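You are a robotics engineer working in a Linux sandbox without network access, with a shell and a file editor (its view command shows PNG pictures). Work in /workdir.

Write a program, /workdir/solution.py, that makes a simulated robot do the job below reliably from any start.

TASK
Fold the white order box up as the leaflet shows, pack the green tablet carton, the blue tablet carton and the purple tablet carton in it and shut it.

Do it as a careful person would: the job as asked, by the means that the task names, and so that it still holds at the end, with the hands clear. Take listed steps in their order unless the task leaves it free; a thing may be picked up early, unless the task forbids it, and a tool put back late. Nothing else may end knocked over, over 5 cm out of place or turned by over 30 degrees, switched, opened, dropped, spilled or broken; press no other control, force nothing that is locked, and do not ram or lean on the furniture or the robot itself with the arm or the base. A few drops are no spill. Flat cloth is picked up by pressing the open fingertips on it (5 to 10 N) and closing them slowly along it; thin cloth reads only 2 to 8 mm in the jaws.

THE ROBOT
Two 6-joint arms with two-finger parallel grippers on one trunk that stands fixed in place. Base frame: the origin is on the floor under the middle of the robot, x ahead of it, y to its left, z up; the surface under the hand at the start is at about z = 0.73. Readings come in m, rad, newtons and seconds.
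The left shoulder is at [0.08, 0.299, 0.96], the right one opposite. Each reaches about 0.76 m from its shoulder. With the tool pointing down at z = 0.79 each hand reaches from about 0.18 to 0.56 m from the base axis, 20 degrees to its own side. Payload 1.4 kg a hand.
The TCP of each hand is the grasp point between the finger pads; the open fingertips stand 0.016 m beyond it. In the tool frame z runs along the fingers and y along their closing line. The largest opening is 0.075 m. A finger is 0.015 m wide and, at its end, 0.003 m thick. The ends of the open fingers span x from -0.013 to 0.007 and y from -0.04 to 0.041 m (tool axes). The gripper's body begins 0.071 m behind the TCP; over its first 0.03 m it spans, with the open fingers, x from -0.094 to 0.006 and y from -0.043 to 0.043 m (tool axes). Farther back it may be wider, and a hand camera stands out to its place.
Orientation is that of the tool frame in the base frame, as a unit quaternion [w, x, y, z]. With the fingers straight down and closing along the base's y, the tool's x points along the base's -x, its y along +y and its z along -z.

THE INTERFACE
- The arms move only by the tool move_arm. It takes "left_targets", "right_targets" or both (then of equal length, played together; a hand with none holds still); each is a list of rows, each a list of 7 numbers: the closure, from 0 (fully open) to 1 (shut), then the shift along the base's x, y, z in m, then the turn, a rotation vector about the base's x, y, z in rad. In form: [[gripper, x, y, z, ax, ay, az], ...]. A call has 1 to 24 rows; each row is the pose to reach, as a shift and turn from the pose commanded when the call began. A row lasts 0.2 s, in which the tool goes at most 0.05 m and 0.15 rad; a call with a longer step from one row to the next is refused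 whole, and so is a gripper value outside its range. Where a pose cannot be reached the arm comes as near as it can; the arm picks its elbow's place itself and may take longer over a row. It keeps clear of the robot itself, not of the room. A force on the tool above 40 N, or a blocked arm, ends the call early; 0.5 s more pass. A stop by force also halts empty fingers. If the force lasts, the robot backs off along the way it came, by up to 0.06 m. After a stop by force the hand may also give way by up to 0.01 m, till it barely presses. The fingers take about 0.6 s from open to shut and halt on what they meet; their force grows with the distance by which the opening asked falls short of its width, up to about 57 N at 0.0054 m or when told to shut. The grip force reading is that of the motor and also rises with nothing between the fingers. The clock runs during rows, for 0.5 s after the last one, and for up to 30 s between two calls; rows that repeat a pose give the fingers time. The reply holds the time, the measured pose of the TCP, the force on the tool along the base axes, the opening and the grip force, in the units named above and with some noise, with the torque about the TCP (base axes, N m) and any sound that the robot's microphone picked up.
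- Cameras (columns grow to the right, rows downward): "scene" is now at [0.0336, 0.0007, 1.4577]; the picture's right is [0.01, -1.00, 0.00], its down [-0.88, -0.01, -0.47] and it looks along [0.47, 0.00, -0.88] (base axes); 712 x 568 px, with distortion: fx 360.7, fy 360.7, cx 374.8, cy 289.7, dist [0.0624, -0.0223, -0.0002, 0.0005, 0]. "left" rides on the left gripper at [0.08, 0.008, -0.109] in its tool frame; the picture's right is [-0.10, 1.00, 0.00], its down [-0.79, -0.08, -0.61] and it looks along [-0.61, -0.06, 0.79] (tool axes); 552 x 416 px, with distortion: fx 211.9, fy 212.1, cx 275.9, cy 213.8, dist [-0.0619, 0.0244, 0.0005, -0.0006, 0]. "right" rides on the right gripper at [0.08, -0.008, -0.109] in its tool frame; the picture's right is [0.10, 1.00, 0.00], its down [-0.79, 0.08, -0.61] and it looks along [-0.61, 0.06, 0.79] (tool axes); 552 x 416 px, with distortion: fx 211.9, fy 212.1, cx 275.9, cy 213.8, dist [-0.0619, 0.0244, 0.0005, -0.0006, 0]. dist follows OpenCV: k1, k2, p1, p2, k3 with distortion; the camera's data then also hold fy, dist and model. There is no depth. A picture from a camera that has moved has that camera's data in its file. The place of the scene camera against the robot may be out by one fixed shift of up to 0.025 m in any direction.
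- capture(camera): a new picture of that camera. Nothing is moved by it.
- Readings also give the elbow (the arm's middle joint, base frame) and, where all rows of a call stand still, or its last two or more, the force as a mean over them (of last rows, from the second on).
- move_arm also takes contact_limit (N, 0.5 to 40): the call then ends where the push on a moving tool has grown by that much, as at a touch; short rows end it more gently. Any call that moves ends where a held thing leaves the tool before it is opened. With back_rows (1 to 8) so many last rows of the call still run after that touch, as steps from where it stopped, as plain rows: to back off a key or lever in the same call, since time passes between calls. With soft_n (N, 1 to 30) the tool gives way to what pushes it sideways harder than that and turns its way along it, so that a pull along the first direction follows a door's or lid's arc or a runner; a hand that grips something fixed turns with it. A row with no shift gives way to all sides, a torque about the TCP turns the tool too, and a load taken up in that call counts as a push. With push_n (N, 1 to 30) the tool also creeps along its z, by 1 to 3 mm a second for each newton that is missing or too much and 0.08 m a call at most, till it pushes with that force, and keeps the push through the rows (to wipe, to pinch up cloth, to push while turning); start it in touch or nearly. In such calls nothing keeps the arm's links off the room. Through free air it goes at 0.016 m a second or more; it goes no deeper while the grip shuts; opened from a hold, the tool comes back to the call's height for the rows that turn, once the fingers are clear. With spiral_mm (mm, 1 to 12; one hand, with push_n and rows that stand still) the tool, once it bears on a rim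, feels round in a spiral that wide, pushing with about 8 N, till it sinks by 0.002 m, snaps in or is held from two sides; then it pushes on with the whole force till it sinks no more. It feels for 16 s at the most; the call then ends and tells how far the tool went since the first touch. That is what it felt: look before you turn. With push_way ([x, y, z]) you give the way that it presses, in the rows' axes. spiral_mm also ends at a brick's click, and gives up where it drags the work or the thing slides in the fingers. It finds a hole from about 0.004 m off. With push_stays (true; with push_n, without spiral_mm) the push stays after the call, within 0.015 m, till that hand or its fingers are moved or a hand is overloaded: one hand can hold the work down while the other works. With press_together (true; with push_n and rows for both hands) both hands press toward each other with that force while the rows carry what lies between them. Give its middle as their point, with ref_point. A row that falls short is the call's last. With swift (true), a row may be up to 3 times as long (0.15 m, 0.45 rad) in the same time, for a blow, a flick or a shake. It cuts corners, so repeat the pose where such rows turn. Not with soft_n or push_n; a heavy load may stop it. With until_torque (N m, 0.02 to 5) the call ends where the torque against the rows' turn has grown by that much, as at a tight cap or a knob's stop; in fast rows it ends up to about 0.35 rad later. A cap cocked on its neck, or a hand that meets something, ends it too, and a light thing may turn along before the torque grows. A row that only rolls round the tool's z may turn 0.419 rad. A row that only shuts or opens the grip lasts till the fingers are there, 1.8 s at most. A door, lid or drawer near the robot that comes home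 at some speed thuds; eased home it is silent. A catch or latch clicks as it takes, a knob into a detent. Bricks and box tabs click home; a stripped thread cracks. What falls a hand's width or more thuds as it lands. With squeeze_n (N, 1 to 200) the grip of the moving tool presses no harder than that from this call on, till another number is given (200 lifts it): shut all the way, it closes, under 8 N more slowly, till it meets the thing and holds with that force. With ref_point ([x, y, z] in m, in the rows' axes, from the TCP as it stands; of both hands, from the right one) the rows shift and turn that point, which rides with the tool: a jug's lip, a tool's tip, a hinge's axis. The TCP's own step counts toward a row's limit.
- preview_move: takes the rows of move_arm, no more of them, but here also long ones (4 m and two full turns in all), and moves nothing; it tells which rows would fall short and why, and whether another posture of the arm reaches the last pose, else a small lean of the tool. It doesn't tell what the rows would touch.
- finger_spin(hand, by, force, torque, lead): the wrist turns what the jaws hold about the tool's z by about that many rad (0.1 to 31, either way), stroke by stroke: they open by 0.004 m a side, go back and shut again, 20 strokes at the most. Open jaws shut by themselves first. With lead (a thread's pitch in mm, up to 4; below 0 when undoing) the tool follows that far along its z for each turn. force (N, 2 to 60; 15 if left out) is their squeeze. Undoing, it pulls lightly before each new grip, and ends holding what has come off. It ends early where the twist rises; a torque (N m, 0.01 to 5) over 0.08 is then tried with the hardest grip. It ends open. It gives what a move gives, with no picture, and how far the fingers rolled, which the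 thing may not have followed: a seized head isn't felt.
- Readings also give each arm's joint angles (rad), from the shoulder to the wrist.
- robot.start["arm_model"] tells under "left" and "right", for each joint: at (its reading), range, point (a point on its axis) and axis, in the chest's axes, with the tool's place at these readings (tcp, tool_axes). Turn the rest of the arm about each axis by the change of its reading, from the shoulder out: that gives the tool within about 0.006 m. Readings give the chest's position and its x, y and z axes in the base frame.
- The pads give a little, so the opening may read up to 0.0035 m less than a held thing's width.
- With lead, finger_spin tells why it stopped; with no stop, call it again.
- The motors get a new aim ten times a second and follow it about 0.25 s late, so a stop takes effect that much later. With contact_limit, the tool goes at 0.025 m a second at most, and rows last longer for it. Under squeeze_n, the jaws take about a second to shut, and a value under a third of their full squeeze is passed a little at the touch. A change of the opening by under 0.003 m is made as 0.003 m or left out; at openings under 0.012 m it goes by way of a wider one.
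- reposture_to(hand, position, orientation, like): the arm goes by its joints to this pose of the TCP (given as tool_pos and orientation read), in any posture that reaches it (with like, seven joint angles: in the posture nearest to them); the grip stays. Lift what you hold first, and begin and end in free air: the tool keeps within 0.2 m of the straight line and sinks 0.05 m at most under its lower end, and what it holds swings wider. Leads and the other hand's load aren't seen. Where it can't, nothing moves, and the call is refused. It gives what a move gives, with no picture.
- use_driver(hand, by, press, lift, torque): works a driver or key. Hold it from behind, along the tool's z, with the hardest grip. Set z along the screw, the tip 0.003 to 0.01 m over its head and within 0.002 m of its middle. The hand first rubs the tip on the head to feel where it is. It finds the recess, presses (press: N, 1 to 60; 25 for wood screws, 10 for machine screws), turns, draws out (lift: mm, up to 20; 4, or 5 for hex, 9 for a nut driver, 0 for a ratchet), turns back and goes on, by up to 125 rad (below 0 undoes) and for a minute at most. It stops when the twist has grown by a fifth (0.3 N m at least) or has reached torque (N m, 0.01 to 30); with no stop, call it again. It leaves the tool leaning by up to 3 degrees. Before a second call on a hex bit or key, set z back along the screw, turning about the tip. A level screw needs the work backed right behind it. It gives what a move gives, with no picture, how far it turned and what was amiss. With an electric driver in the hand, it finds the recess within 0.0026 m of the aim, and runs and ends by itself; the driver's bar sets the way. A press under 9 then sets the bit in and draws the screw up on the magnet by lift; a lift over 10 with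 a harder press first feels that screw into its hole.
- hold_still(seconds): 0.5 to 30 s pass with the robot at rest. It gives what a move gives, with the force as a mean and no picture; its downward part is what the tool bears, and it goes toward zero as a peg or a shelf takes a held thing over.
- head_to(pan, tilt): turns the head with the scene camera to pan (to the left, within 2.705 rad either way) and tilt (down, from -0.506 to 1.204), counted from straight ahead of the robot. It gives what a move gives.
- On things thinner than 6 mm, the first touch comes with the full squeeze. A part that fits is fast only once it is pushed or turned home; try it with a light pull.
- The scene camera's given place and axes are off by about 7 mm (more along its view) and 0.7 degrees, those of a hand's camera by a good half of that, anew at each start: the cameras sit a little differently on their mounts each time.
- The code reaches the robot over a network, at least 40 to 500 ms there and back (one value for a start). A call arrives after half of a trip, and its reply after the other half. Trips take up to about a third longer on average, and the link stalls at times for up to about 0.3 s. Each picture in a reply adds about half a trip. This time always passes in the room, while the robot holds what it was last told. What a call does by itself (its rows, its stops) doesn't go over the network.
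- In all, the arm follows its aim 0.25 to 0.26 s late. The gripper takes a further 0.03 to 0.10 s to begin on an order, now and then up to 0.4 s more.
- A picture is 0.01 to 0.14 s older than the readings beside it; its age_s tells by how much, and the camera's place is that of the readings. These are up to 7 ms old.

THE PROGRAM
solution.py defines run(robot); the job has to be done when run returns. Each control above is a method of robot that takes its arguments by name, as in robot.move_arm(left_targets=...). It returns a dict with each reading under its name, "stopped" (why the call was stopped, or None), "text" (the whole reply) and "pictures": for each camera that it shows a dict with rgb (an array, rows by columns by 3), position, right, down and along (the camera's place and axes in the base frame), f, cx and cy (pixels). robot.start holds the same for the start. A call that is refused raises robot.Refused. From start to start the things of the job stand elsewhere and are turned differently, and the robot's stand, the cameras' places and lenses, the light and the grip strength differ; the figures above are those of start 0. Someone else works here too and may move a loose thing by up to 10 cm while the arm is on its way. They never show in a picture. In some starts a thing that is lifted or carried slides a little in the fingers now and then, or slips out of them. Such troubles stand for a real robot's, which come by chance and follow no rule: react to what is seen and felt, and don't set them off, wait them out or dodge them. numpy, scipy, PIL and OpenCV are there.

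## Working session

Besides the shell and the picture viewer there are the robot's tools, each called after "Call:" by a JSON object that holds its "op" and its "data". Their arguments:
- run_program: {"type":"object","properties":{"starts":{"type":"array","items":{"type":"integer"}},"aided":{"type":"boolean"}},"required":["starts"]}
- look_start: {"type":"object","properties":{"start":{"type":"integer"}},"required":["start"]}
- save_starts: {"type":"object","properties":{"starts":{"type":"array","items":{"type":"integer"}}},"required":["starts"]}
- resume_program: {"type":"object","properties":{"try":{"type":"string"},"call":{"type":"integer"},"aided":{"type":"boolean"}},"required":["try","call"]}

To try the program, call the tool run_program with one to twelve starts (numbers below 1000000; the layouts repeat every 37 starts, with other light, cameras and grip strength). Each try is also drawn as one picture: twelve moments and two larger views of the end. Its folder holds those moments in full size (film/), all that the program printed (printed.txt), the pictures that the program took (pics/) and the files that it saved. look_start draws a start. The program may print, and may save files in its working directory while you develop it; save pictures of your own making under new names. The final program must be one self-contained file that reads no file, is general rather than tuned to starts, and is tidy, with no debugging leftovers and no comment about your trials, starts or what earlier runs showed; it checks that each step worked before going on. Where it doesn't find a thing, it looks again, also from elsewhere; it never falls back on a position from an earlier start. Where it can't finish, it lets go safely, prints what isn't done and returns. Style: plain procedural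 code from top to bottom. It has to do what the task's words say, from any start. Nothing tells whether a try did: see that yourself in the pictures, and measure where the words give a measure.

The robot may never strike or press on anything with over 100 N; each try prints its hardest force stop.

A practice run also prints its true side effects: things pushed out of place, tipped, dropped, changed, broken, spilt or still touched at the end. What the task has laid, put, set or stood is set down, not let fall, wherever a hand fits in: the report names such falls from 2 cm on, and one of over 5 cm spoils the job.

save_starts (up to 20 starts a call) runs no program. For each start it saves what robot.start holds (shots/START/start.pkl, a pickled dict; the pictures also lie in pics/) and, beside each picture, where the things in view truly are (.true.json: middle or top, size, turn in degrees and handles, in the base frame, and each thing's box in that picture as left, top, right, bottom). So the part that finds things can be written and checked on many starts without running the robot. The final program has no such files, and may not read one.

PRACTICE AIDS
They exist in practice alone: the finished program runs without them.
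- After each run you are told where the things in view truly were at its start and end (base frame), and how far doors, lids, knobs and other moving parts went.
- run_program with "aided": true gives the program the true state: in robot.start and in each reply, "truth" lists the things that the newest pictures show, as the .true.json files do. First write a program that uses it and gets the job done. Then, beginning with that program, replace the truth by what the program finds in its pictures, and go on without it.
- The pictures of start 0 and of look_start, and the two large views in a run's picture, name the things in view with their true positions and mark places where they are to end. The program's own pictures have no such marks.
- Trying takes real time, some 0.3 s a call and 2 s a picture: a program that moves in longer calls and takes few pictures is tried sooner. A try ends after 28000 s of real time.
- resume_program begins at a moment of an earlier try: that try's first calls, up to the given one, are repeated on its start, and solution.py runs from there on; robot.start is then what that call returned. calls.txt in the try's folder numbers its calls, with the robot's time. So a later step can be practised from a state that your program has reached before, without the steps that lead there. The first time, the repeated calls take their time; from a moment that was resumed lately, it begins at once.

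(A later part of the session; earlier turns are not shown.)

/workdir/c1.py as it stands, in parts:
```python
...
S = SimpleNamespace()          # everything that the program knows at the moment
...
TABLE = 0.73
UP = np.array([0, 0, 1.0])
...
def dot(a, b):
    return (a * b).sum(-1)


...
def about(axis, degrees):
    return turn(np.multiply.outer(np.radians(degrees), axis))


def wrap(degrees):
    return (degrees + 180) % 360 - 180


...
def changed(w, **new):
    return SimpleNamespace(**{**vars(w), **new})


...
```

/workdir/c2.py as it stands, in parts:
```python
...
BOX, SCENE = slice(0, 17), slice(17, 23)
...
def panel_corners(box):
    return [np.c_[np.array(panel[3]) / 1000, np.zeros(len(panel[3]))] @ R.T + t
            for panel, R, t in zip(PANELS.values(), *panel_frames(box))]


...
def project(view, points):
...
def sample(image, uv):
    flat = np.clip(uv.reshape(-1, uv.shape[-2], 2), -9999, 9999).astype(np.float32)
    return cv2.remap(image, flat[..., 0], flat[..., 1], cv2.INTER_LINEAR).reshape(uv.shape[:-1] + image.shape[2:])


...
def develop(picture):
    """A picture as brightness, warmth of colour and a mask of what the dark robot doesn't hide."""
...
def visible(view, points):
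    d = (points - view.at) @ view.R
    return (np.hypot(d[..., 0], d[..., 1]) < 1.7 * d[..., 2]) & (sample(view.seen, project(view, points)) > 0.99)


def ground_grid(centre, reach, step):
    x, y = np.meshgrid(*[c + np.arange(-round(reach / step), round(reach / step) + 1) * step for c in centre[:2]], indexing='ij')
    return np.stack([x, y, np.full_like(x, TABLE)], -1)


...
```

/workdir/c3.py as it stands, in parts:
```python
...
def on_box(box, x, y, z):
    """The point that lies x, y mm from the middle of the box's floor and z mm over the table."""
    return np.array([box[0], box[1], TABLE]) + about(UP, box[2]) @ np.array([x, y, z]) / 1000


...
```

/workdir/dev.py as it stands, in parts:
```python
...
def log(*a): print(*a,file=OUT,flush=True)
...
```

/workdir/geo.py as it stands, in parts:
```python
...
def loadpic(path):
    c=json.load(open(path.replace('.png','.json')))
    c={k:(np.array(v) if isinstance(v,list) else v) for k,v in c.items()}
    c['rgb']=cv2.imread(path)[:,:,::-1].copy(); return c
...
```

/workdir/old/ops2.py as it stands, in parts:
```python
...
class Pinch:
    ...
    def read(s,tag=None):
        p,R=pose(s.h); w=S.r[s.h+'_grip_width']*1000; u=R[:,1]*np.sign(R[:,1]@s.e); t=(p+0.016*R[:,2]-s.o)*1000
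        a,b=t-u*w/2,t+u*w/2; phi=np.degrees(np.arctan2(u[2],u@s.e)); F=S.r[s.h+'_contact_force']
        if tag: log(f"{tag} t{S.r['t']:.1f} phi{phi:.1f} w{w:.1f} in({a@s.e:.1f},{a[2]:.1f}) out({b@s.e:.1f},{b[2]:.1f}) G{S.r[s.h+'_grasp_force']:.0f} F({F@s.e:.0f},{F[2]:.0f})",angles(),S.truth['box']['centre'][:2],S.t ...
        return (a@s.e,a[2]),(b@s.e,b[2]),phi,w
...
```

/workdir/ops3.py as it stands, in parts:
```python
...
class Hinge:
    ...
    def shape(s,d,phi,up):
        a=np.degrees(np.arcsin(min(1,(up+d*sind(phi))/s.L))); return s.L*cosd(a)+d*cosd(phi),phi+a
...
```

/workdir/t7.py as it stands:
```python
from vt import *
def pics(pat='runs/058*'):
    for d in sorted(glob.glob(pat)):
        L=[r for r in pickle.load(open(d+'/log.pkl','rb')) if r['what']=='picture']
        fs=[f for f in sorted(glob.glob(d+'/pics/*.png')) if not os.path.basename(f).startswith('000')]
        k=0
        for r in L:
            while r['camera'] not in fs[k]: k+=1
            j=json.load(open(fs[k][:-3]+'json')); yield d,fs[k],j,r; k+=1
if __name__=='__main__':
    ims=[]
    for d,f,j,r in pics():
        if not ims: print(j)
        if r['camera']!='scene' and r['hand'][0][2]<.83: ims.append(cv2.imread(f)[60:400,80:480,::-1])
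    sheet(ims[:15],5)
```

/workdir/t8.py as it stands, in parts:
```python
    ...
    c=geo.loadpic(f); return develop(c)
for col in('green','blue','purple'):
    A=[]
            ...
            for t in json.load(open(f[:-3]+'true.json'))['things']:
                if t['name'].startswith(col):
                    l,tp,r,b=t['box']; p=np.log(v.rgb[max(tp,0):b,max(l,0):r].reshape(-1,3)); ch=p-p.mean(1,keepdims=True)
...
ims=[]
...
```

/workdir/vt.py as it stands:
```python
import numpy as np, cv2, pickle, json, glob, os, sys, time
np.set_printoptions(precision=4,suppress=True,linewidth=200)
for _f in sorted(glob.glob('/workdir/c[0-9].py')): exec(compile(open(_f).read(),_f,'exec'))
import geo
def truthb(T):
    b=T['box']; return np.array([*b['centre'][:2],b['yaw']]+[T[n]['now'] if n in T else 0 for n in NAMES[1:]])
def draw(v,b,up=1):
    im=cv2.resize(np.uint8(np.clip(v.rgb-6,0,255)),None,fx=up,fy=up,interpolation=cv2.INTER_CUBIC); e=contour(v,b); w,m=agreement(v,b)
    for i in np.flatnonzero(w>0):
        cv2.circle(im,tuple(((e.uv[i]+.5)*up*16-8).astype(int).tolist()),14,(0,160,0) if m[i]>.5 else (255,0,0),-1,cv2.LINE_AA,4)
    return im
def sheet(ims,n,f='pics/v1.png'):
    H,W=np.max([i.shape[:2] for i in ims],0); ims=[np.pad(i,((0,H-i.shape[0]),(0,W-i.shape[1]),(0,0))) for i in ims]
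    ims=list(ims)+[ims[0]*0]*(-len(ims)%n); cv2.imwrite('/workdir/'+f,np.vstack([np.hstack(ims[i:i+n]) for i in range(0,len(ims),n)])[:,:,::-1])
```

View /workdir/pics/v1.png

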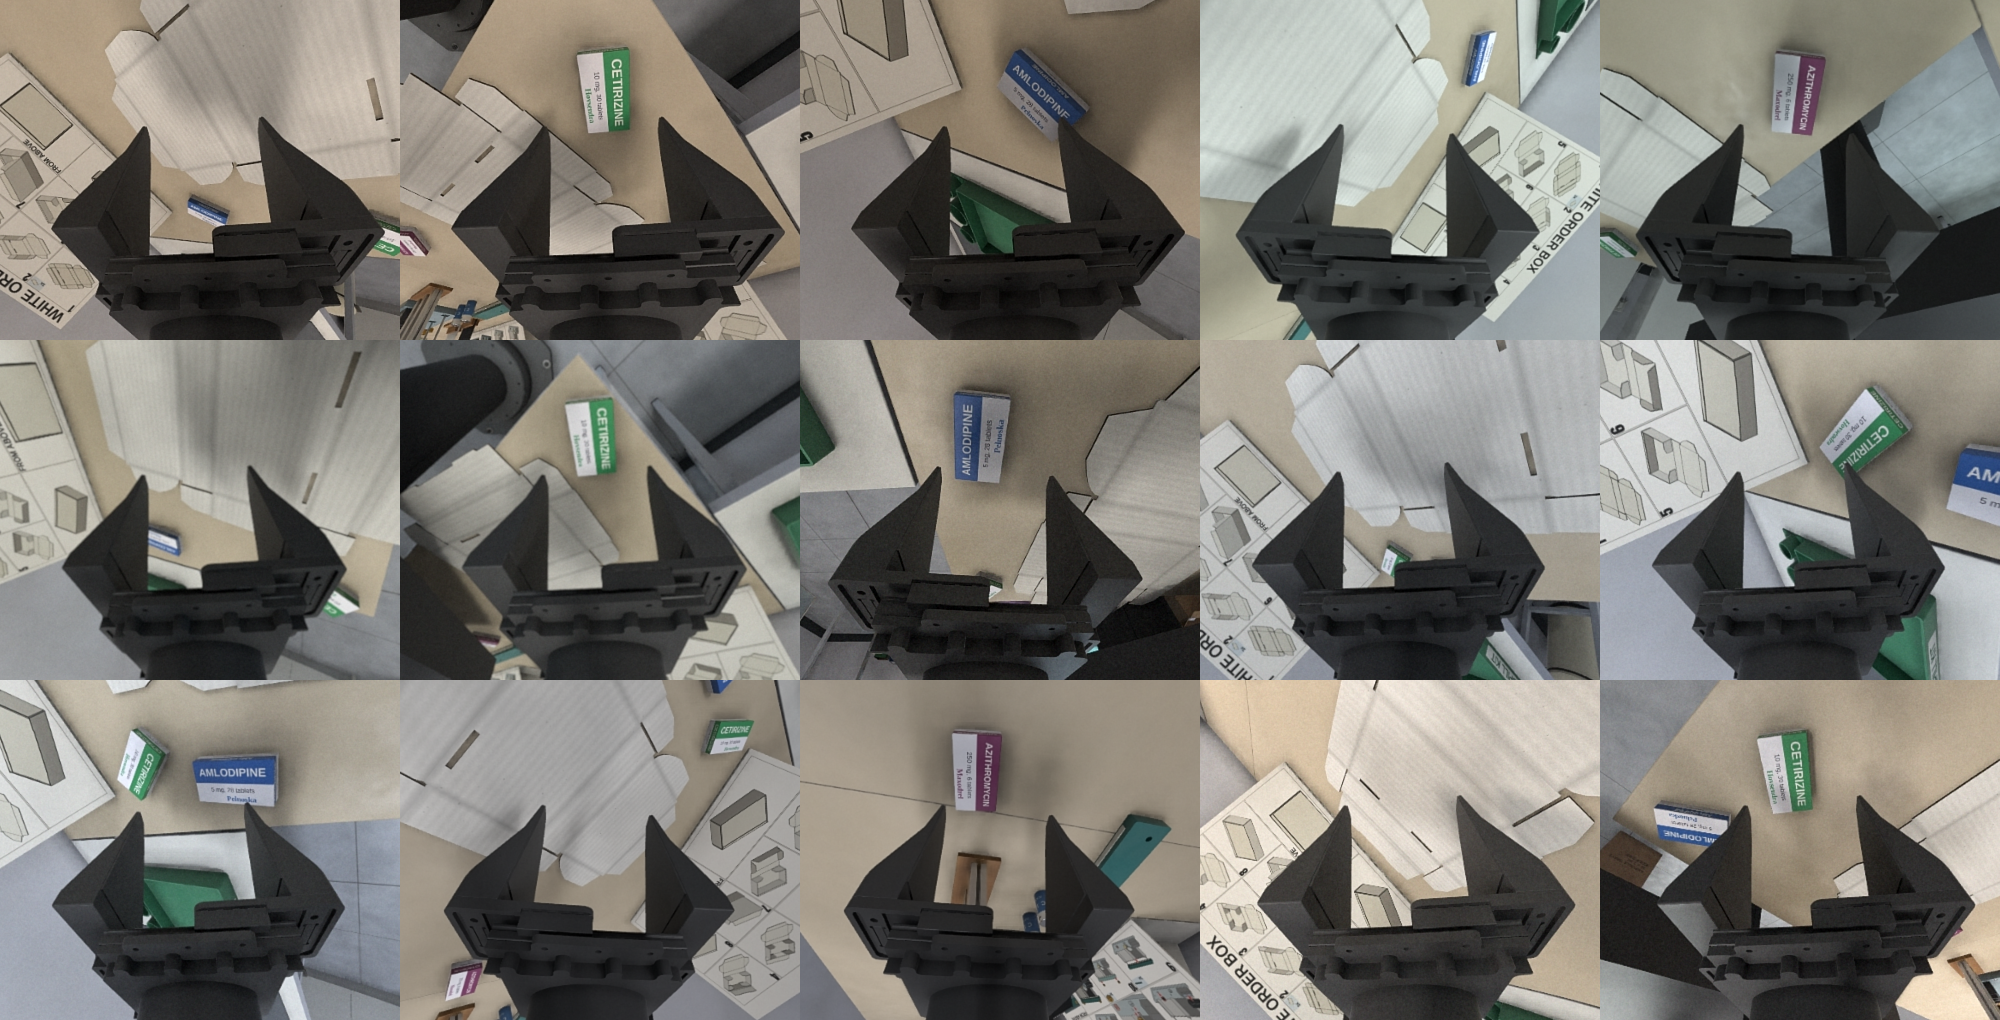

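```bash
cd /workdir && rm pics/v1.png; sed -i "s/if t\['name'\].startswith(col):/if t['name'].startswith(col) and 'box' in t:/" t8.py && python3 t8.py
```

```text
green 42 108 [-0.6541  0.7503 -0.0961] [0.2649 0.2989 0.3347 0.4156] [0.9291 0.9598 0.9892 0.9941]
blue 81 98 [-0.675  -0.0604  0.7354] [0.2248 0.367  0.4173 0.5164] [0.996  0.9983 0.9993 0.9997]
purple 6 90 [ 0.7103 -0.7038 -0.0065] [0.1997 0.2651 0.2971 0.3663] [0.9763 0.9784 0.9868 0.9963]
{'name': 'green tablet carton', 'centre': [0.405, 0.28, 0.738], 'size': [0.072, 0.04, 0.017], 'yaw': -38.0, 'tilt': 0, 'foot_top_z': [0.73, 0.747]}Traceback (most recent call last):
  File "/workdir/t8.py", line 22, in <module>
    sheet(ims[:16],8)
    ~~~~~^^^^^^^^^^^^
  File "/workdir/vt.py", line 13, in sheet
    H,W=np.max([i.shape[:2] for i in ims],0); ims=[np.pad(i,((0,H-i.shape[0]),(0,W-i.shape[1]),(0,0))) for i in ims]
        ~~~~~~^^^^^^^^^^^^^^^^^^^^^^^^^^^^^^
    return _wrapreduction(a, np.maximum, 'max', axis, None, out,
                          keepdims=keepdims, initial=initial, where=where)
    return ufunc.reduce(obj, axis, dtype, out, **passkwargs)
           ~~~~~~~~~~~~^^^^^^^^^^^^^^^^^^^^^^^^^^^^^^^^^^^^^
ValueError: zero-size array to reduction operation maximum which has no identity
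```

View /workdir/pics/v1.png

```text
The path /workdir/pics/v1.png does not exist. Please provide a valid path.
```

```bash
cd /workdir && python3 - <<'E'
import re
s=open('t8.py').read()
s=s[:s.index('for col in')]+s[s.index('ims=[]'):].replace('<.8:','<.822:')
s=s.replace('sheet(ims[:16],8)','sheet(ims[:16],8); print(len(ims),cv2.__version__)')
open('t8.py','w').write(s)
E
python3 t8.py
```

```text
23 4.12.0
```

View /workdir/pics/v1.png

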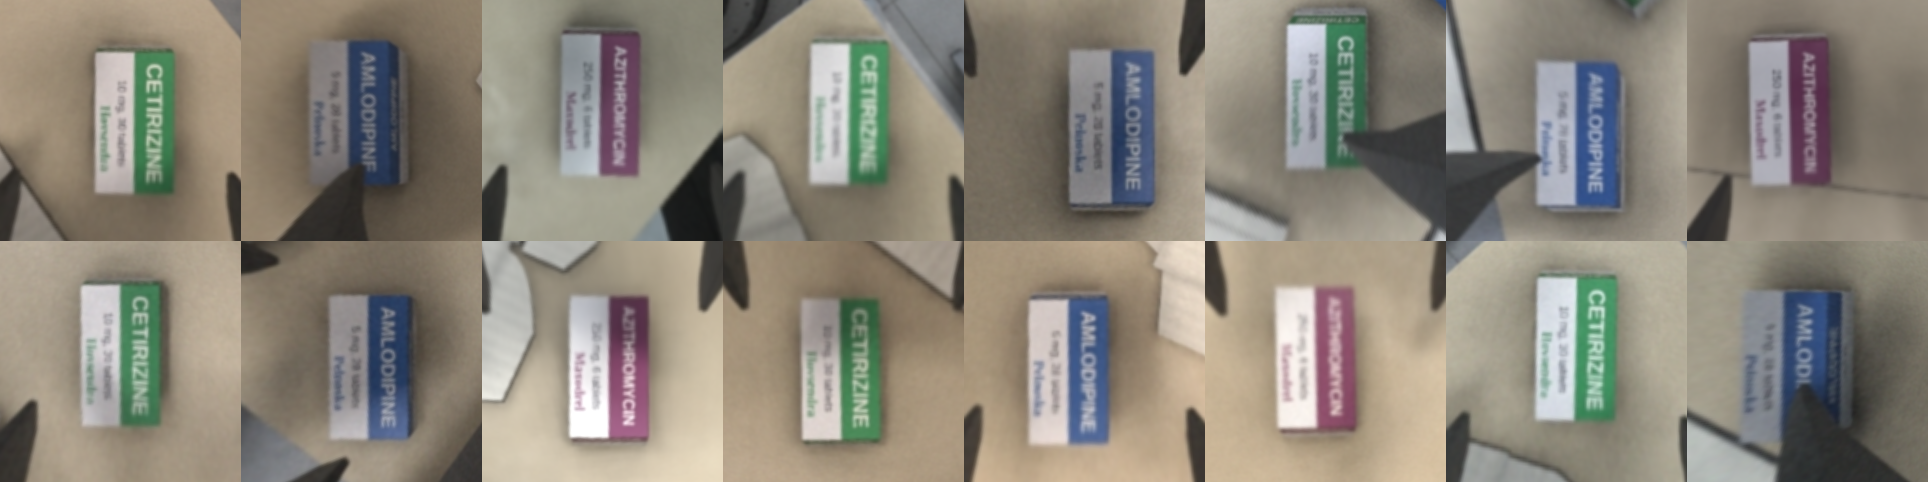

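```bash
cd /workdir && cat > c2b.py <<'E'
# ---------------------------------------------------------------- the cartons in a picture

# The colour of each carton's band, and of the table, against the white of a label (logs of red, green and blue).
BANDS = {'green': (-0.6, -0.2, -0.45), 'blue': (-0.68, -0.43, -0.12), 'purple': (-0.33, -0.68, -0.42)}
BEIGE = (-0.02, -0.12, -0.3)
CARTON_TOP = 0.017


def tone(log_rgb):
    """A colour with most of its brightness taken out."""
    return np.float32(log_rgb - 0.75 * np.mean(log_rgb, -1, keepdims=True))


def match_carton(view, name, centre, reach, turns, step):
    """How well, and where near the centre (x, y, turn), the picture shows the carton's top: half band, half label."""
    top = ground_grid(centre, reach + 0.048, step) + CARTON_TOP * UP
    image = sample(tone(np.log(view.rgb)), project(view, top))
    window = ground_grid((0, 0), 0.048, step)
    edge = len(window) // 2
    best = (-1, centre)
    for degrees in centre[2] + np.array(turns):
        x, y = np.moveaxis((window @ about(UP, degrees))[..., :2] * 1000, -1, 0)
        on, band = (np.clip(0.5 + depth / step / 1000, 0, 1)[..., None] for depth in (np.minimum(36 - abs(x), 20 - abs(y)), y))
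        pattern = tone(on * band * BANDS[name] + (1 - on) * BEIGE)
        mask = np.float32((abs(x) < 44) & (abs(y) < 27))[..., None]
        pattern = (pattern - (pattern * mask).sum((0, 1)) / mask.sum()) * mask
        means = cv2.filter2D(image, -1, mask[..., 0] / mask.sum())
        spread = cv2.filter2D(dot(image, image), -1, mask[..., 0]) - dot(means, means) * mask.sum()
        scores = 2 * cv2.matchTemplate(image, pattern, cv2.TM_CCORR) / (spread[edge:-edge, edge:-edge] + np.square(pattern).sum())
        i, j = np.unravel_index(scores.argmax(), scores.shape)
        if scores[i, j] > best[0]:
            best = (scores[i, j], np.r_[top[i + edge, j + edge, :2], degrees])
    return best


def find_carton(view, name, centre, reach):
    """The carton's place (x, y, turn) within reach of the centre, or None."""
    _, place = match_carton(view, name, np.r_[centre[:2], 0], reach, range(0, 360, 12), 0.004)
    score, place = match_carton(view, name, place, 0.006, range(-9, 10, 2), 0.001)
    S.quality = score
    return place if score > 0.6 else None


E
cat > t8.py <<'E'
from t7 import *
exec(open('c2b.py').read())
def load(f): return develop(geo.loadpic(f))
if __name__=='__main__':
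  C={c:[] for c in BANDS}
  for d,f,j,r in pics():
    if r['camera']!='scene' and r['hand'][0][2]<.822:
        v=changed(load(f),**r['view']); t=min([r['truth'][c+' tablet carton'] for c in BANDS if c+' tablet carton' in r['truth']],key=lambda t:np.linalg.norm(t['centre']-r['hand'][0])); c=t['name'].split()[0]
        p=find_carton(v,c,t['centre'],.03); print(c,round(S.quality,2),p is not None and np.r_[(p[:2]-t['centre'][:2])*1000,wrap(p[2]-t['yaw'])].round(),end='|')
        if p is not None:
            g=ground_grid([0,0],.03,.002)-TABLE*UP; im=np.log(sample(v.rgb,project(v,g@about(UP,p[2]).T+[*p[:2],.747]))); y=g[...,1]*1000
            m=lambda a,b:im[(y>a)&(y<b)].mean(0); C[c].append([m(1,19)-m(-19,-1),(m(23,31)+m(-31,-23))/2-m(-19,-1)])
  for c in C: print(c,np.mean(C[c],0).round(2).tolist(),np.std(C[c],0).round(2).tolist())
E
python3 t8.py
```

```text
green 0.8 [ 5.  5. -1.]|blue 0.75 [6. 1. 2.]|purple 0.8 [ 6. -6. -1.]|green 0.8 [ 2.  4. -1.]|blue 0.78 [13.  6.  0.]|green 0.73 [-11.  -7.   0.]|blue 0.86 [-8. -4.  1.]|purple 0.8 [-9.  3.  1.]|green 0.82 [2. 3. 0.]|blue 0.84 [-5.  0.  1.]|purple 0.79 [-1. -4.  0.]|green 0.82 [-4.  1.  0.]|blue 0.87 [-8. -3.  1.]|purple 0.81 [-4. -2.  0.]|green 0.82 [-2.  8. -1.]|blue 0.55 False|purple 0.78 [-2.  1.  1.]|green 0.84 [-1.  4.  1.]|blue 0.79 [-11.   9.  -1.]|purple 0.79 [-9. -9.  1.]|green 0.8 [-6.  0. -1.]|blue 0.77 [  18.    2. -180.]|purple 0.76 [-1. -2.  1.]|green [[-0.7799999713897705, -0.3199999928474426, -0.6100000143051147], [-0.30000001192092896, -0.3799999952316284, -0.5199999809265137]] [[0.03999999910593033, 0.05000000074505806, 0.03999999910593033], [0.05999999865889549, 0.05999999865889549, 0.05999999865889549]]
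blue [[-0.7300000190734863, -0.4699999988079071, -0.15000000596046448], [-0.20999999344348907, -0.27000001072883606, -0.4000000059604645]] [[0.15000000596046448, 0.14000000059604645, 0.18000000715255737], [0.20000000298023224, 0.23000000417232513, 0.3100000023841858]]
purple [[-0.4000000059604645, -0.800000011920929, -0.5699999928474426], [-0.28999999165534973, -0.33000001311302185, -0.49000000953674316]] [[0.07999999821186066, 0.09000000357627869, 0.07999999821186066], [0.09000000357627869, 0.09000000357627869, 0.10000000149011612]]
```

```bash
cd /workdir && python3 - <<'E'
s=open('c2b.py').read()
s=s.replace("(-0.6, -0.2, -0.45), 'blue': (-0.68, -0.43, -0.12), 'purple': (-0.33, -0.68, -0.42)","(-0.78, -0.32, -0.61), 'blue': (-0.8, -0.53, -0.21), 'purple': (-0.4, -0.8, -0.57)").replace("(-0.02, -0.12, -0.3)","(-0.28, -0.34, -0.49)")
a=s.index("def match_carton"); 
s=s[:a]+'''def carton_pattern(name, window, degrees, slant, step):
    """How the carton shows on the plane of its top (half band, half label, with its sides), and which part counts."""
    pattern, mask = np.array(BEIGE), False
    for depth, colour in ((1, (-0.6, -0.62, -0.66)), (0.5, np.add(BANDS[name], -0.4)), (0, None)):
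        x, y = np.moveaxis(((window - depth * slant) @ about(UP, degrees))[..., :2] * 1000, -1, 0)
        within = np.minimum(36 - abs(x), 20 - abs(y))
        on, band = (np.clip(0.5 + mm / step / 1000, 0, 1)[..., None] for mm in (within, y))
        pattern = (1 - on) * pattern + on * (colour if depth else band * BANDS[name])
        mask = mask | (within > -7 + 4 * depth)
    return tone(pattern), np.float32(mask)


def match_carton(view, name, centre, reach, turns, step):
    """How well, and where near the centre (x, y, turn), the picture shows the carton."""
    top = ground_grid(centre, reach + 0.06, step) + CARTON_TOP * UP
    image = sample(tone(np.log(view.rgb)), project(view, top))
    window = ground_grid((0, 0), 0.06, step)
    edge = len(window) // 2
    slant = np.clip((view.at - np.r_[centre[:2], 0]) / (view.at[2] - TABLE), -1.3, 1.3) * CARTON_TOP
    best = (-1, centre)
    for degrees in centre[2] + np.array(turns):
        pattern, mask = carton_pattern(name, window, degrees, slant, step)
        pattern = (pattern - pattern[mask > 0].mean(0)) * mask[..., None]
        sums = cv2.filter2D(image, -1, mask)
        spread = cv2.filter2D(dot(image, image), -1, mask) - dot(sums, sums) / mask.sum()
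        scores = 2 * cv2.matchTemplate(image, pattern, cv2.TM_CCORR) / (spread[edge:-edge, edge:-edge] + np.square(pattern).sum())
        i, j = np.unravel_index(scores.argmax(), scores.shape)
        if scores[i, j] > best[0]:
            best = (scores[i, j], np.r_[top[i + edge, j + edge, :2], degrees])
    return best


def find_carton(view, name, centre, reach):
    """The carton's place (x, y, turn) within reach of the centre, or None."""
    place = np.r_[centre[:2], 0]
    for reach, turns, step in ((reach, range(0, 360, 15), 0.004), (0.024, range(0, 360, 10), 0.003), (0.005, range(-7, 8, 2), 0.001)):
        score, place = match_carton(view, name, place, reach, turns, step)
    S.quality = score
    return place if score > 0.6 else None


'''
open('c2b.py','w').write(s)
s=open('t8.py').read(); s=s[:s.index("        if p is not None:")]; open('t8.py','w').write(s)
E
python3 t8.py; cat > t9.py <<'E'
from t8 import *
good=[];bad=[];t0=time.time()
for n in range(37):
    f=f'shots/{n}/pics/000_scene.png'; v=load(f); T={t['name']:t for t in json.load(open(f[:-3]+'true.json'))['things']}
    for c in BANDS:
        pl=np.array([.45,0,0.])
        for reach, turns, step in ((.45, range(0, 360, 15), 0.004), (0.024, range(0, 360, 10), 0.003), (0.005, range(-7, 8, 2), 0.001)):
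            q,pl=match_carton(v,c,pl,reach,turns,step)
        t=T.get(c+' tablet carton'); ok=t and np.linalg.norm(pl[:2]-t['centre'][:2])<.045
        if ok: good.append((round(float(q),2),n,c,round(wrap(pl[2]-t['yaw']))))
        else: bad.append((round(float(q),2),n,c,bool(t)))
print(len(good),sorted(good)[:14],[g for g in good if abs(g[3])>7]); print(sorted(bad)[::-1][:30],time.time()-t0)
E
python3 t9.py
```

```text
green 0.82 [6. 4. 0.]|blue 0.85 [8. 2. 1.]|purple 0.81 [ 5. -5.  0.]|green 0.81 [2. 3. 0.]|blue 0.79 [13.  6.  0.]|green 0.76 [-9. -6. -2.]|blue 0.84 [-6. -3.  0.]|purple 0.84 [-9.  2.  0.]|green 0.84 [1. 2. 0.]|blue 0.84 [-4.  1.  1.]|purple 0.8 [ 0. -4.  0.]|green 0.8 [-3.  1.  2.]|blue 0.87 [-9. -5.  0.]|purple 0.86 [-6. -1.  1.]|green 0.83 [-1.  7. -2.]|blue 0.72 [10.  8. -2.]|purple 0.85 [-3.  3. -1.]|green 0.84 [0. 3. 0.]|blue 0.81 [-8.  9. -1.]|purple 0.81 [-7. -8.  1.]|green 0.81 [-5.  0. -1.]|blue 0.84 [ 0. -6.  0.]|purple 0.8 [ 0. -1.  0.]|80 [(0.46, 14, 'blue', -3), (0.53, 17, 'purple', 0), (0.55, 5, 'blue', 0), (0.62, 6, 'purple', -4), (0.64, 0, 'purple', 0), (0.66, 2, 'purple', -1), (0.69, 33, 'purple', 1), (0.7, 11, 'purple', 3), (0.72, 14, 'purple', -3), (0.73, 29, 'purple', 2), (0.75, 3, 'blue', 1), (0.75, 13, 'blue', -1), (0.75, 18, 'blue', 0), (0.75, 28, 'blue', 0)] [(0.75, 30, 'blue', -179)]
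[(0.65, 19, 'green', True), (0.63, 17, 'blue', True), (0.58, 18, 'purple', True), (0.58, 16, 'green', True), (0.58, 12, 'blue', True), (0.57, 4, 'purple', True), (0.57, 4, 'blue', True), (0.56, 25, 'blue', True), (0.56, 22, 'blue', True), (0.56, 21, 'blue', True), (0.56, 15, 'blue', True), (0.55, 21, 'purple', True), (0.55, 13, 'purple', True), (0.55, 8, 'green', True), (0.55, 3, 'purple', True), (0.54, 31, 'blue', True), (0.53, 23, 'green', True), (0.53, 6, 'blue', True), (0.51, 24, 'purple', True), (0.51, 20, 'blue', True), (0.51, 12, 'purple', True), (0.5, 36, 'purple', True), (0.5, 23, 'purple', True), (0.5, 20, 'purple', True), (0.5, 5, 'purple', True), (0.49, 15, 'purple', True), (0.49, 8, 'purple', False), (0.47, 26, 'purple', True), (0.45, 23, 'blue', True), (0.45, 16, 'blue', True)] 103.1532838344574
```

```bash
cd /workdir && cat > t9.py <<'E'
from t8 import *
ims=[]
for n,c in((19,'green'),(17,'blue'),(18,'purple'),(16,'green'),(12,'blue'),(4,'purple'),(4,'blue'),(25,'blue'),(22,'blue'),(21,'purple'),(30,'blue'),(8,'green')):
    f=f'shots/{n}/pics/000_scene.png'; v=load(f)
    pl=np.array([.45,0,0.])
    for reach, turns, step in ((.45, range(0, 360, 15), 0.004), (0.024, range(0, 360, 10), 0.003), (0.005, range(-7, 8, 2), 0.001)):
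        q,pl=match_carton(v,c,pl,reach,turns,step)
    g=(ground_grid([0,0],.08,.001)-TABLE*UP)@about(UP,pl[2]).T+[*pl[:2],.747]; ims.append(np.uint8(np.clip(sample(v.rgb,project(v,g)),0,255)))
sheet(ims,12)
E
rm pics/v1.png; python3 t9.py
```

```text
(no output)
```

View /workdir/pics/v1.png

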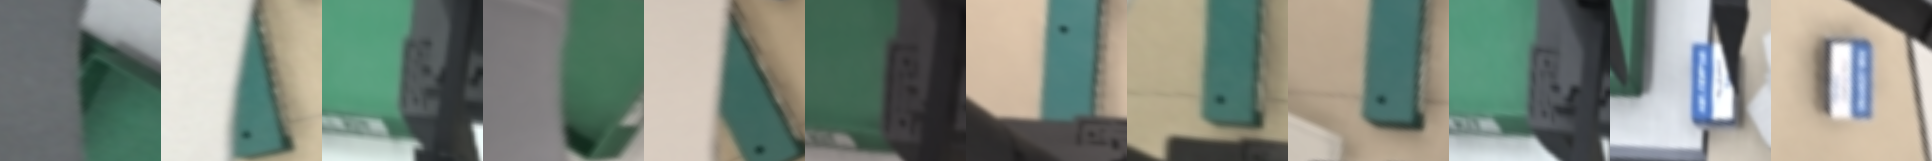

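```bash
cd /workdir && python3 - <<'E'
s=open('c2b.py').read()
a=s.index("def find_carton")
s=s[:a]+'''def band_shows(view, name, place):
    """Whether a band of the carton's colour lies at the place, with its label beside it and an end either way."""
    patch = ground_grid((0, 0), 0.004, 0.002).reshape(-1, 3) + (CARTON_TOP - TABLE) * UP
    band, *round_it = (np.log(sample(view.rgb, project(view, on_box(place, x, y, 0) + patch * [long, 1, 1] @ about(UP, place[2]).T))).mean(0)
                       for x, y, long in ((0, 10, 7), (0, -10, 7), (52, 10, 1), (-52, 10, 1)))
    hue, contrast = BANDS[name] - np.mean(BANDS[name]), band - round_it
    hue, contrast = hue / np.linalg.norm(hue), contrast - contrast.mean(1, keepdims=True)
    return (contrast @ hue).min() > 0.1 and contrast[0] @ hue > 0.85 * np.linalg.norm(contrast[0])


def find_carton(view, name, centre, reach):
    """The carton's place (x, y, turn) within reach of the centre, or None."""
    place = np.r_[centre[:2], 0]
    for reach, turns, step in ((reach, range(0, 360, 15), 0.004), (0.024, range(0, 360, 10), 0.003), (0.005, range(-7, 8, 2), 0.001)):
        score, place = match_carton(view, name, place, reach, turns, step)
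    S.quality = score
    return place if score > 0.55 and band_shows(view, name, place) else None


'''
open('c2b.py','w').write(s)
E
python3 t8.py; cat > t9.py <<'E'
from t8 import *
good=0;bad=[];miss=[]
for n in range(37):
    f=f'shots/{n}/pics/000_scene.png'; v=load(f); T={t['name']:t for t in json.load(open(f[:-3]+'true.json'))['things']}
    for c in BANDS:
        pl=find_carton(v,c,[.45,0],.45); t=T.get(c+' tablet carton')
        if pl is None: miss.append((n,c[0],round(float(S.quality),2)))
        elif t and np.linalg.norm(pl[:2]-t['centre'][:2])<.045: good+=1
        else: bad.append((n,c,round(float(S.quality),2)))
print(good,bad,[m for m in miss if m[2]>.57])
for d,f,j,r in pics():
    if r['camera']=='scene' and r['call']>10:
        v=changed(load(f),**r['view'])
        for c in BANDS:
            t=r['truth'][c+' tablet carton']; p=find_carton(v,c,[.45,0],.45); print(c[0],'%.2f'%S.quality,p is not None and np.r_[(p[:2]-t['centre'][:2])*1000,wrap(p[2]-t['yaw'])].round(),end='|')
E
python3 t9.py
```

```text
green 0.82 [6. 4. 0.]|blue 0.85 [8. 2. 1.]|purple 0.81 [ 5. -5.  0.]|green 0.81 [2. 3. 0.]|blue 0.79 [13.  6.  0.]|green 0.76 [-9. -6. -2.]|blue 0.84 [-6. -3.  0.]|purple 0.84 [-9.  2.  0.]|green 0.84 [1. 2. 0.]|blue 0.84 [-4.  1.  1.]|purple 0.8 [ 0. -4.  0.]|green 0.8 [-3.  1.  2.]|blue 0.87 [-9. -5.  0.]|purple 0.86 [-6. -1.  1.]|green 0.83 [-1.  7. -2.]|blue 0.72 [10.  8. -2.]|purple 0.85 [-3.  3. -1.]|green 0.84 [0. 3. 0.]|blue 0.81 [-8.  9. -1.]|purple 0.81 [-7. -8.  1.]|green 0.81 [-5.  0. -1.]|blue 0.84 [ 0. -6.  0.]|purple 0.8 [ 0. -1.  0.]|78 [(13, 'purple', 0.55), (18, 'purple', 0.58)] [(12, 'b', 0.58), (16, 'g', 0.58), (17, 'b', 0.63), (19, 'g', 0.65)]
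g 0.82 [ 6. -1.  0.]|b 0.91 [7. 0. 1.]|p 0.89 [8. 3. 0.]|g 0.79 [15.  5.  0.]|b 0.82 [18.  8.  2.]|p 0.45 False|g 0.90 [-11.   1.   0.]|b 0.91 [-10.   1.   0.]|p 0.86 [-6.  3.  0.]|g 0.84 [-2. -3.  0.]|b 0.87 [-1. -4.  1.]|p 0.82 [ 0. -2.  0.]|g 0.89 [-7.  2.  0.]|b 0.85 [-4.  2.  1.]|p 0.87 [-2.  2.  1.]|g 0.81 [ 0.  4. -2.]|b 0.91 [-1.  0. -2.]|p 0.89 [-8.  4. -1.]|g 0.91 [-13.  -3.   0.]|b 0.87 [-16.  -3.  -1.]|p 0.83 [-14.   1.   1.]|g 0.82 [-5. -5.  1.]|b 0.80 [-7. -2.  0.]|p 0.90 [-1. -1.  0.]|
```

```bash
cd /workdir && sed -i 's/score > 0.55 and band/score > 0.65 and band/' c2b.py && cat > c2c.py <<'E'
# ---------------------------------------------------------------- the table and what stands on it

CELL = 0.01
GROUND = ground_grid((0.35, 0), 0.75, CELL)
HEIGHTS = np.arange(46) * CELL


def cell_of(points):
    return (points[..., :2] - GROUND[0, 0, :2]) / CELL


def look_up(field, points):
    """The value of a map of the table (or of the room over it) at the points."""
    cells = np.concatenate([cell_of(points), (points[..., 2:3] - TABLE) / CELL][:field.ndim - 1], -1)
    return ndimage.map_coordinates(field, np.moveaxis(cells, -1, 0), order=1, mode='nearest')


def hull(cells):
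    return cv2.fillConvexPoly(np.zeros(cells.shape, np.uint8), cv2.convexHull(np.argwhere(cells.T)), 1) > 0


def grown(cells, by):
    return ndimage.distance_transform_edt(~cells) <= by / CELL


def covered_by(outlines):
    cells = np.zeros(GROUND.shape[:2], np.uint8)
    for corners in outlines:
        cv2.fillPoly(cells, [np.int32(cell_of(corners)[:, ::-1] * 16)], 1, shift=4)
    return cells > 0


def carton_corners(place):
    return np.array([on_box(place, x, y, 0) for x, y in ((36, 20), (-36, 20), (-36, -20), (36, -20))])


def survey(view):
    """From a scene picture: how far each place is from the table's edge, and from what may stand on the table."""
    known = grown(covered_by(panel_corners(S.mean[BOX])), 0.015)
    for place in S.cartons.values():
        known |= grown(covered_by([carton_corners(place)]), 0.02)
    colour = sample(np.log(cv2.blur(view.rgb, (3, 3))), project(view, GROUND))
    light, warm = colour.mean(-1), colour[..., 0] - colour[..., 2]
    near = grown(known, 0.05) & ~known
    beige = np.median(colour[near & (warm > np.percentile(warm[near], 85) - 0.06)], 0)
    off = colour - beige
    table = visible(view, GROUND) & (np.linalg.norm(off - off.mean(-1, keepdims=True), axis=-1) < 0.055) & (abs(off.mean(-1) + 0.15) < 0.6)
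    table = ndimage.binary_opening(ndimage.median_filter(table | known, 3), np.ones((3, 3)))
    parts = ndimage.label(table)[0]
    table = np.isin(parts, parts[known & table]) & ~known
    table |= known & hull(table & near)
    foot = view.at * [1, 1, 0]
    along_rays = np.array([look_up(np.float32(table), foot + (GROUND - foot) * share) > 0.5 for share in np.arange(0.5, 1, 0.02)])
    things = ndimage.binary_opening(~table & ~known & hull(table) & along_rays.any(0), np.ones((2, 2)))
    hidden = np.array([look_up(np.float32(table | known), foot + (GROUND - foot) / (1 - z / (view.at[2] - TABLE))) < 0.5 for z in HEIGHTS])
    solid = np.moveaxis(things & np.logical_and.accumulate(hidden), 0, -1)
    solid[..., :4] |= ndimage.binary_opening(~table & ~known & (light > beige.mean() - 0.15), np.ones((3, 3)))[..., None]
    S.room = np.float32(ndimage.distance_transform_edt(~solid) - 0.5) * CELL
    S.footing = np.float32(ndimage.distance_transform_edt(table) - ndimage.distance_transform_edt(~table)) * CELL - CELL / 2
    S.dbg = table, solid


E
cat > t10.py <<'E'
from t8 import *
from scipy import ndimage
exec(open('c2c.py').read())
def setup(d,f,r):
    v=changed(load(f),**r['view']); S.mean=np.zeros(47); S.mean[BOX]=r['box']
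    S.cartons={c:p for c in BANDS if (p:=find_carton(v,c,[.45,0],.45)) is not None}; t0=time.time(); survey(v); return v
def show(v):
    table,solid=S.dbg; g=ground_grid((.35,0),.75,CELL/4); im=np.float32(sample(v.rgb,project(v,g)))
    up=lambda a:cv2.resize(np.float32(a),None,fx=4,fy=4,interpolation=cv2.INTER_NEAREST)[2:-1,2:-1]
    h=up(solid.sum(-1)); t=up(table); im[(cv2.dilate(t,np.ones((3,3)))>t)]=(0,255,0)
    col=cv2.applyColorMap(np.uint8(np.clip(h*10,0,255)),cv2.COLORMAP_JET)[...,::-1]; im[h>0]=.6*im[h>0]+.4*col[h>0]
    return np.uint8(np.clip(im,0,255))[::-1,::-1][60:430,50:-20]
if __name__=='__main__':
    sheet([show(setup(d,f,r)) for d,f,j,r in pics() if r['camera']=='scene' and r['call']>10],3)
E
rm pics/v1.png; python3 t10.py
```

```text
(no output)
```

View /workdir/pics/v1.png

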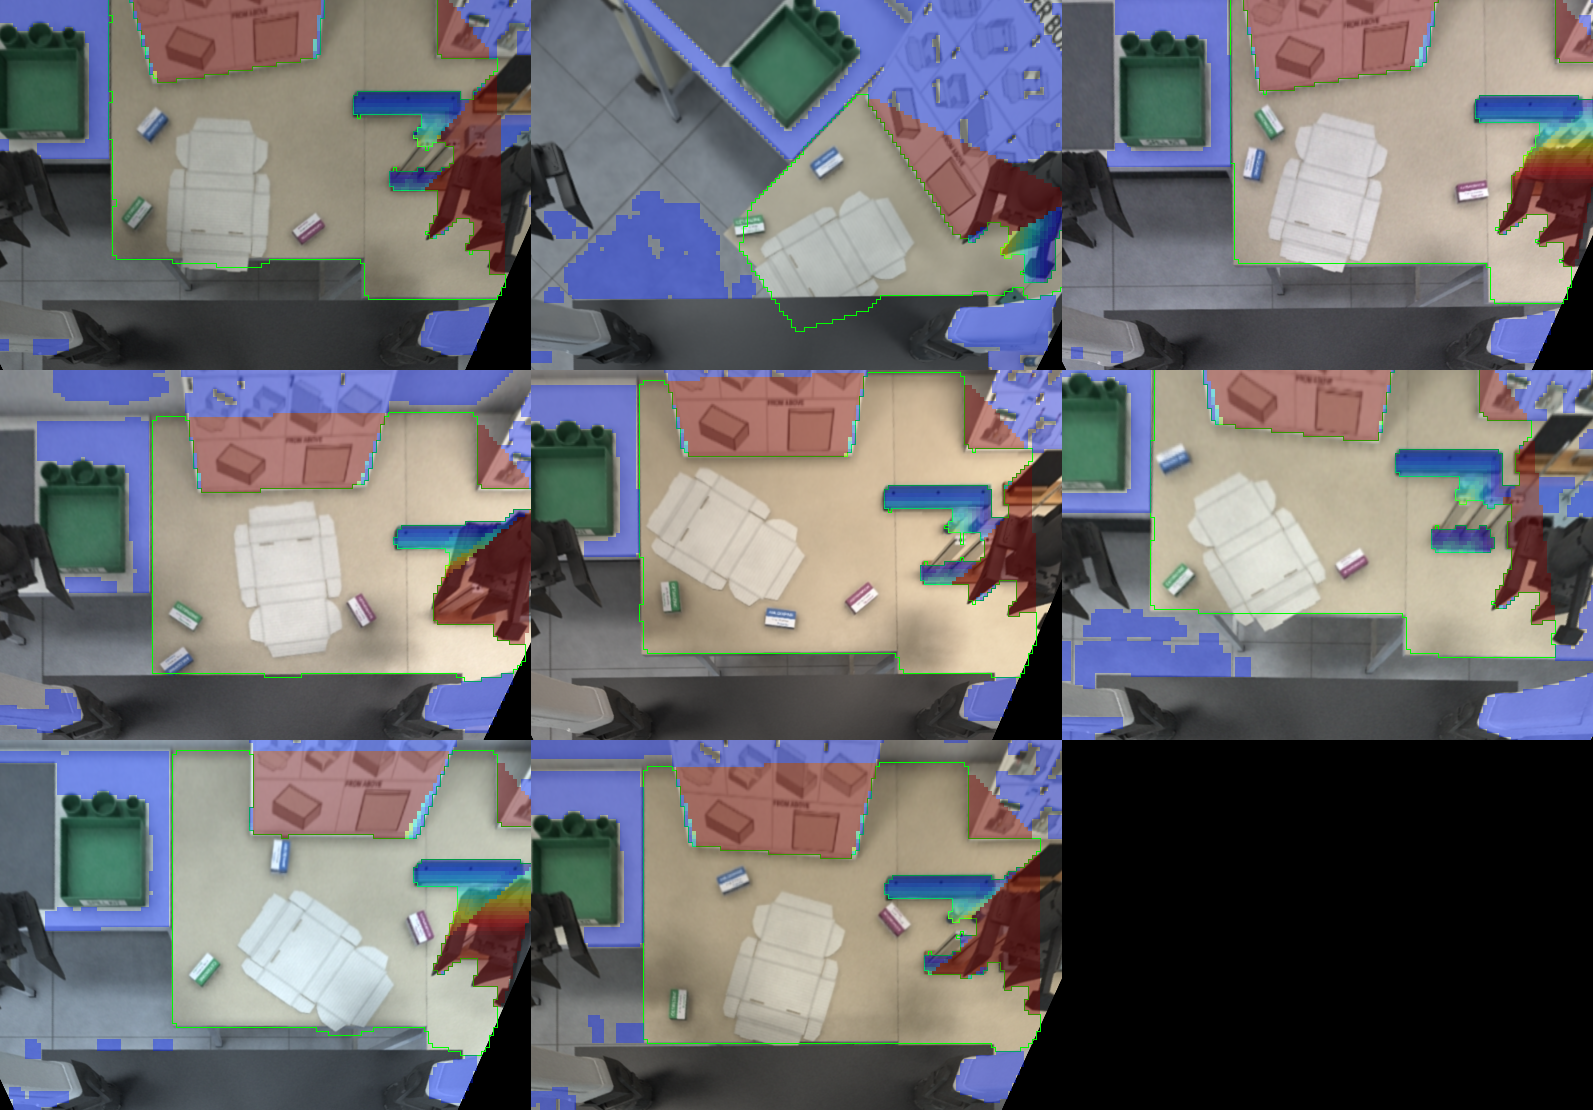

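```bash
cd /workdir && python3 - <<'E'
s=open('c2c.py').read()
a=s.index("    colour = sample("); b=s.index("    foot = view.at")
s=s[:a]+'''    uv = project(view, GROUND)
    colour = sample(np.log(cv2.blur(view.rgb, (3, 3))), uv)
    warm = colour[..., 0] - colour[..., 2]
    near = grown(known, 0.05) & ~known
    off = colour - np.median(colour[near & (warm > np.percentile(warm[near], 85) - 0.06)], 0)
    lighter, tinted = off.mean(-1), np.linalg.norm(off - off.mean(-1, keepdims=True), axis=-1)
    seamless = cv2.morphologyEx(view.light, cv2.MORPH_CLOSE, np.ones((5, 5)))
    rough = sample(cv2.morphologyEx(seamless, cv2.MORPH_GRADIENT, np.ones((5, 5))), uv)
    beige = visible(view, GROUND) & (tinted < 0.055) & (abs(lighter + 0.15) < 0.6)
    parts = ndimage.label(ndimage.binary_opening(beige & (rough < 0.15) | known, np.ones((3, 3))))[0]
    table = np.isin(parts, parts[known & (parts > 0)]) & ~known
    table |= known & hull(table & near)
'''+s[b:]
s=s.replace("(light > beige.mean() - 0.15)","((lighter > 0.03) | (tinted > 0.3))")
open('c2c.py','w').write(s)
E
rm pics/v1.png; python3 t10.py
```

```text
(no output)
```

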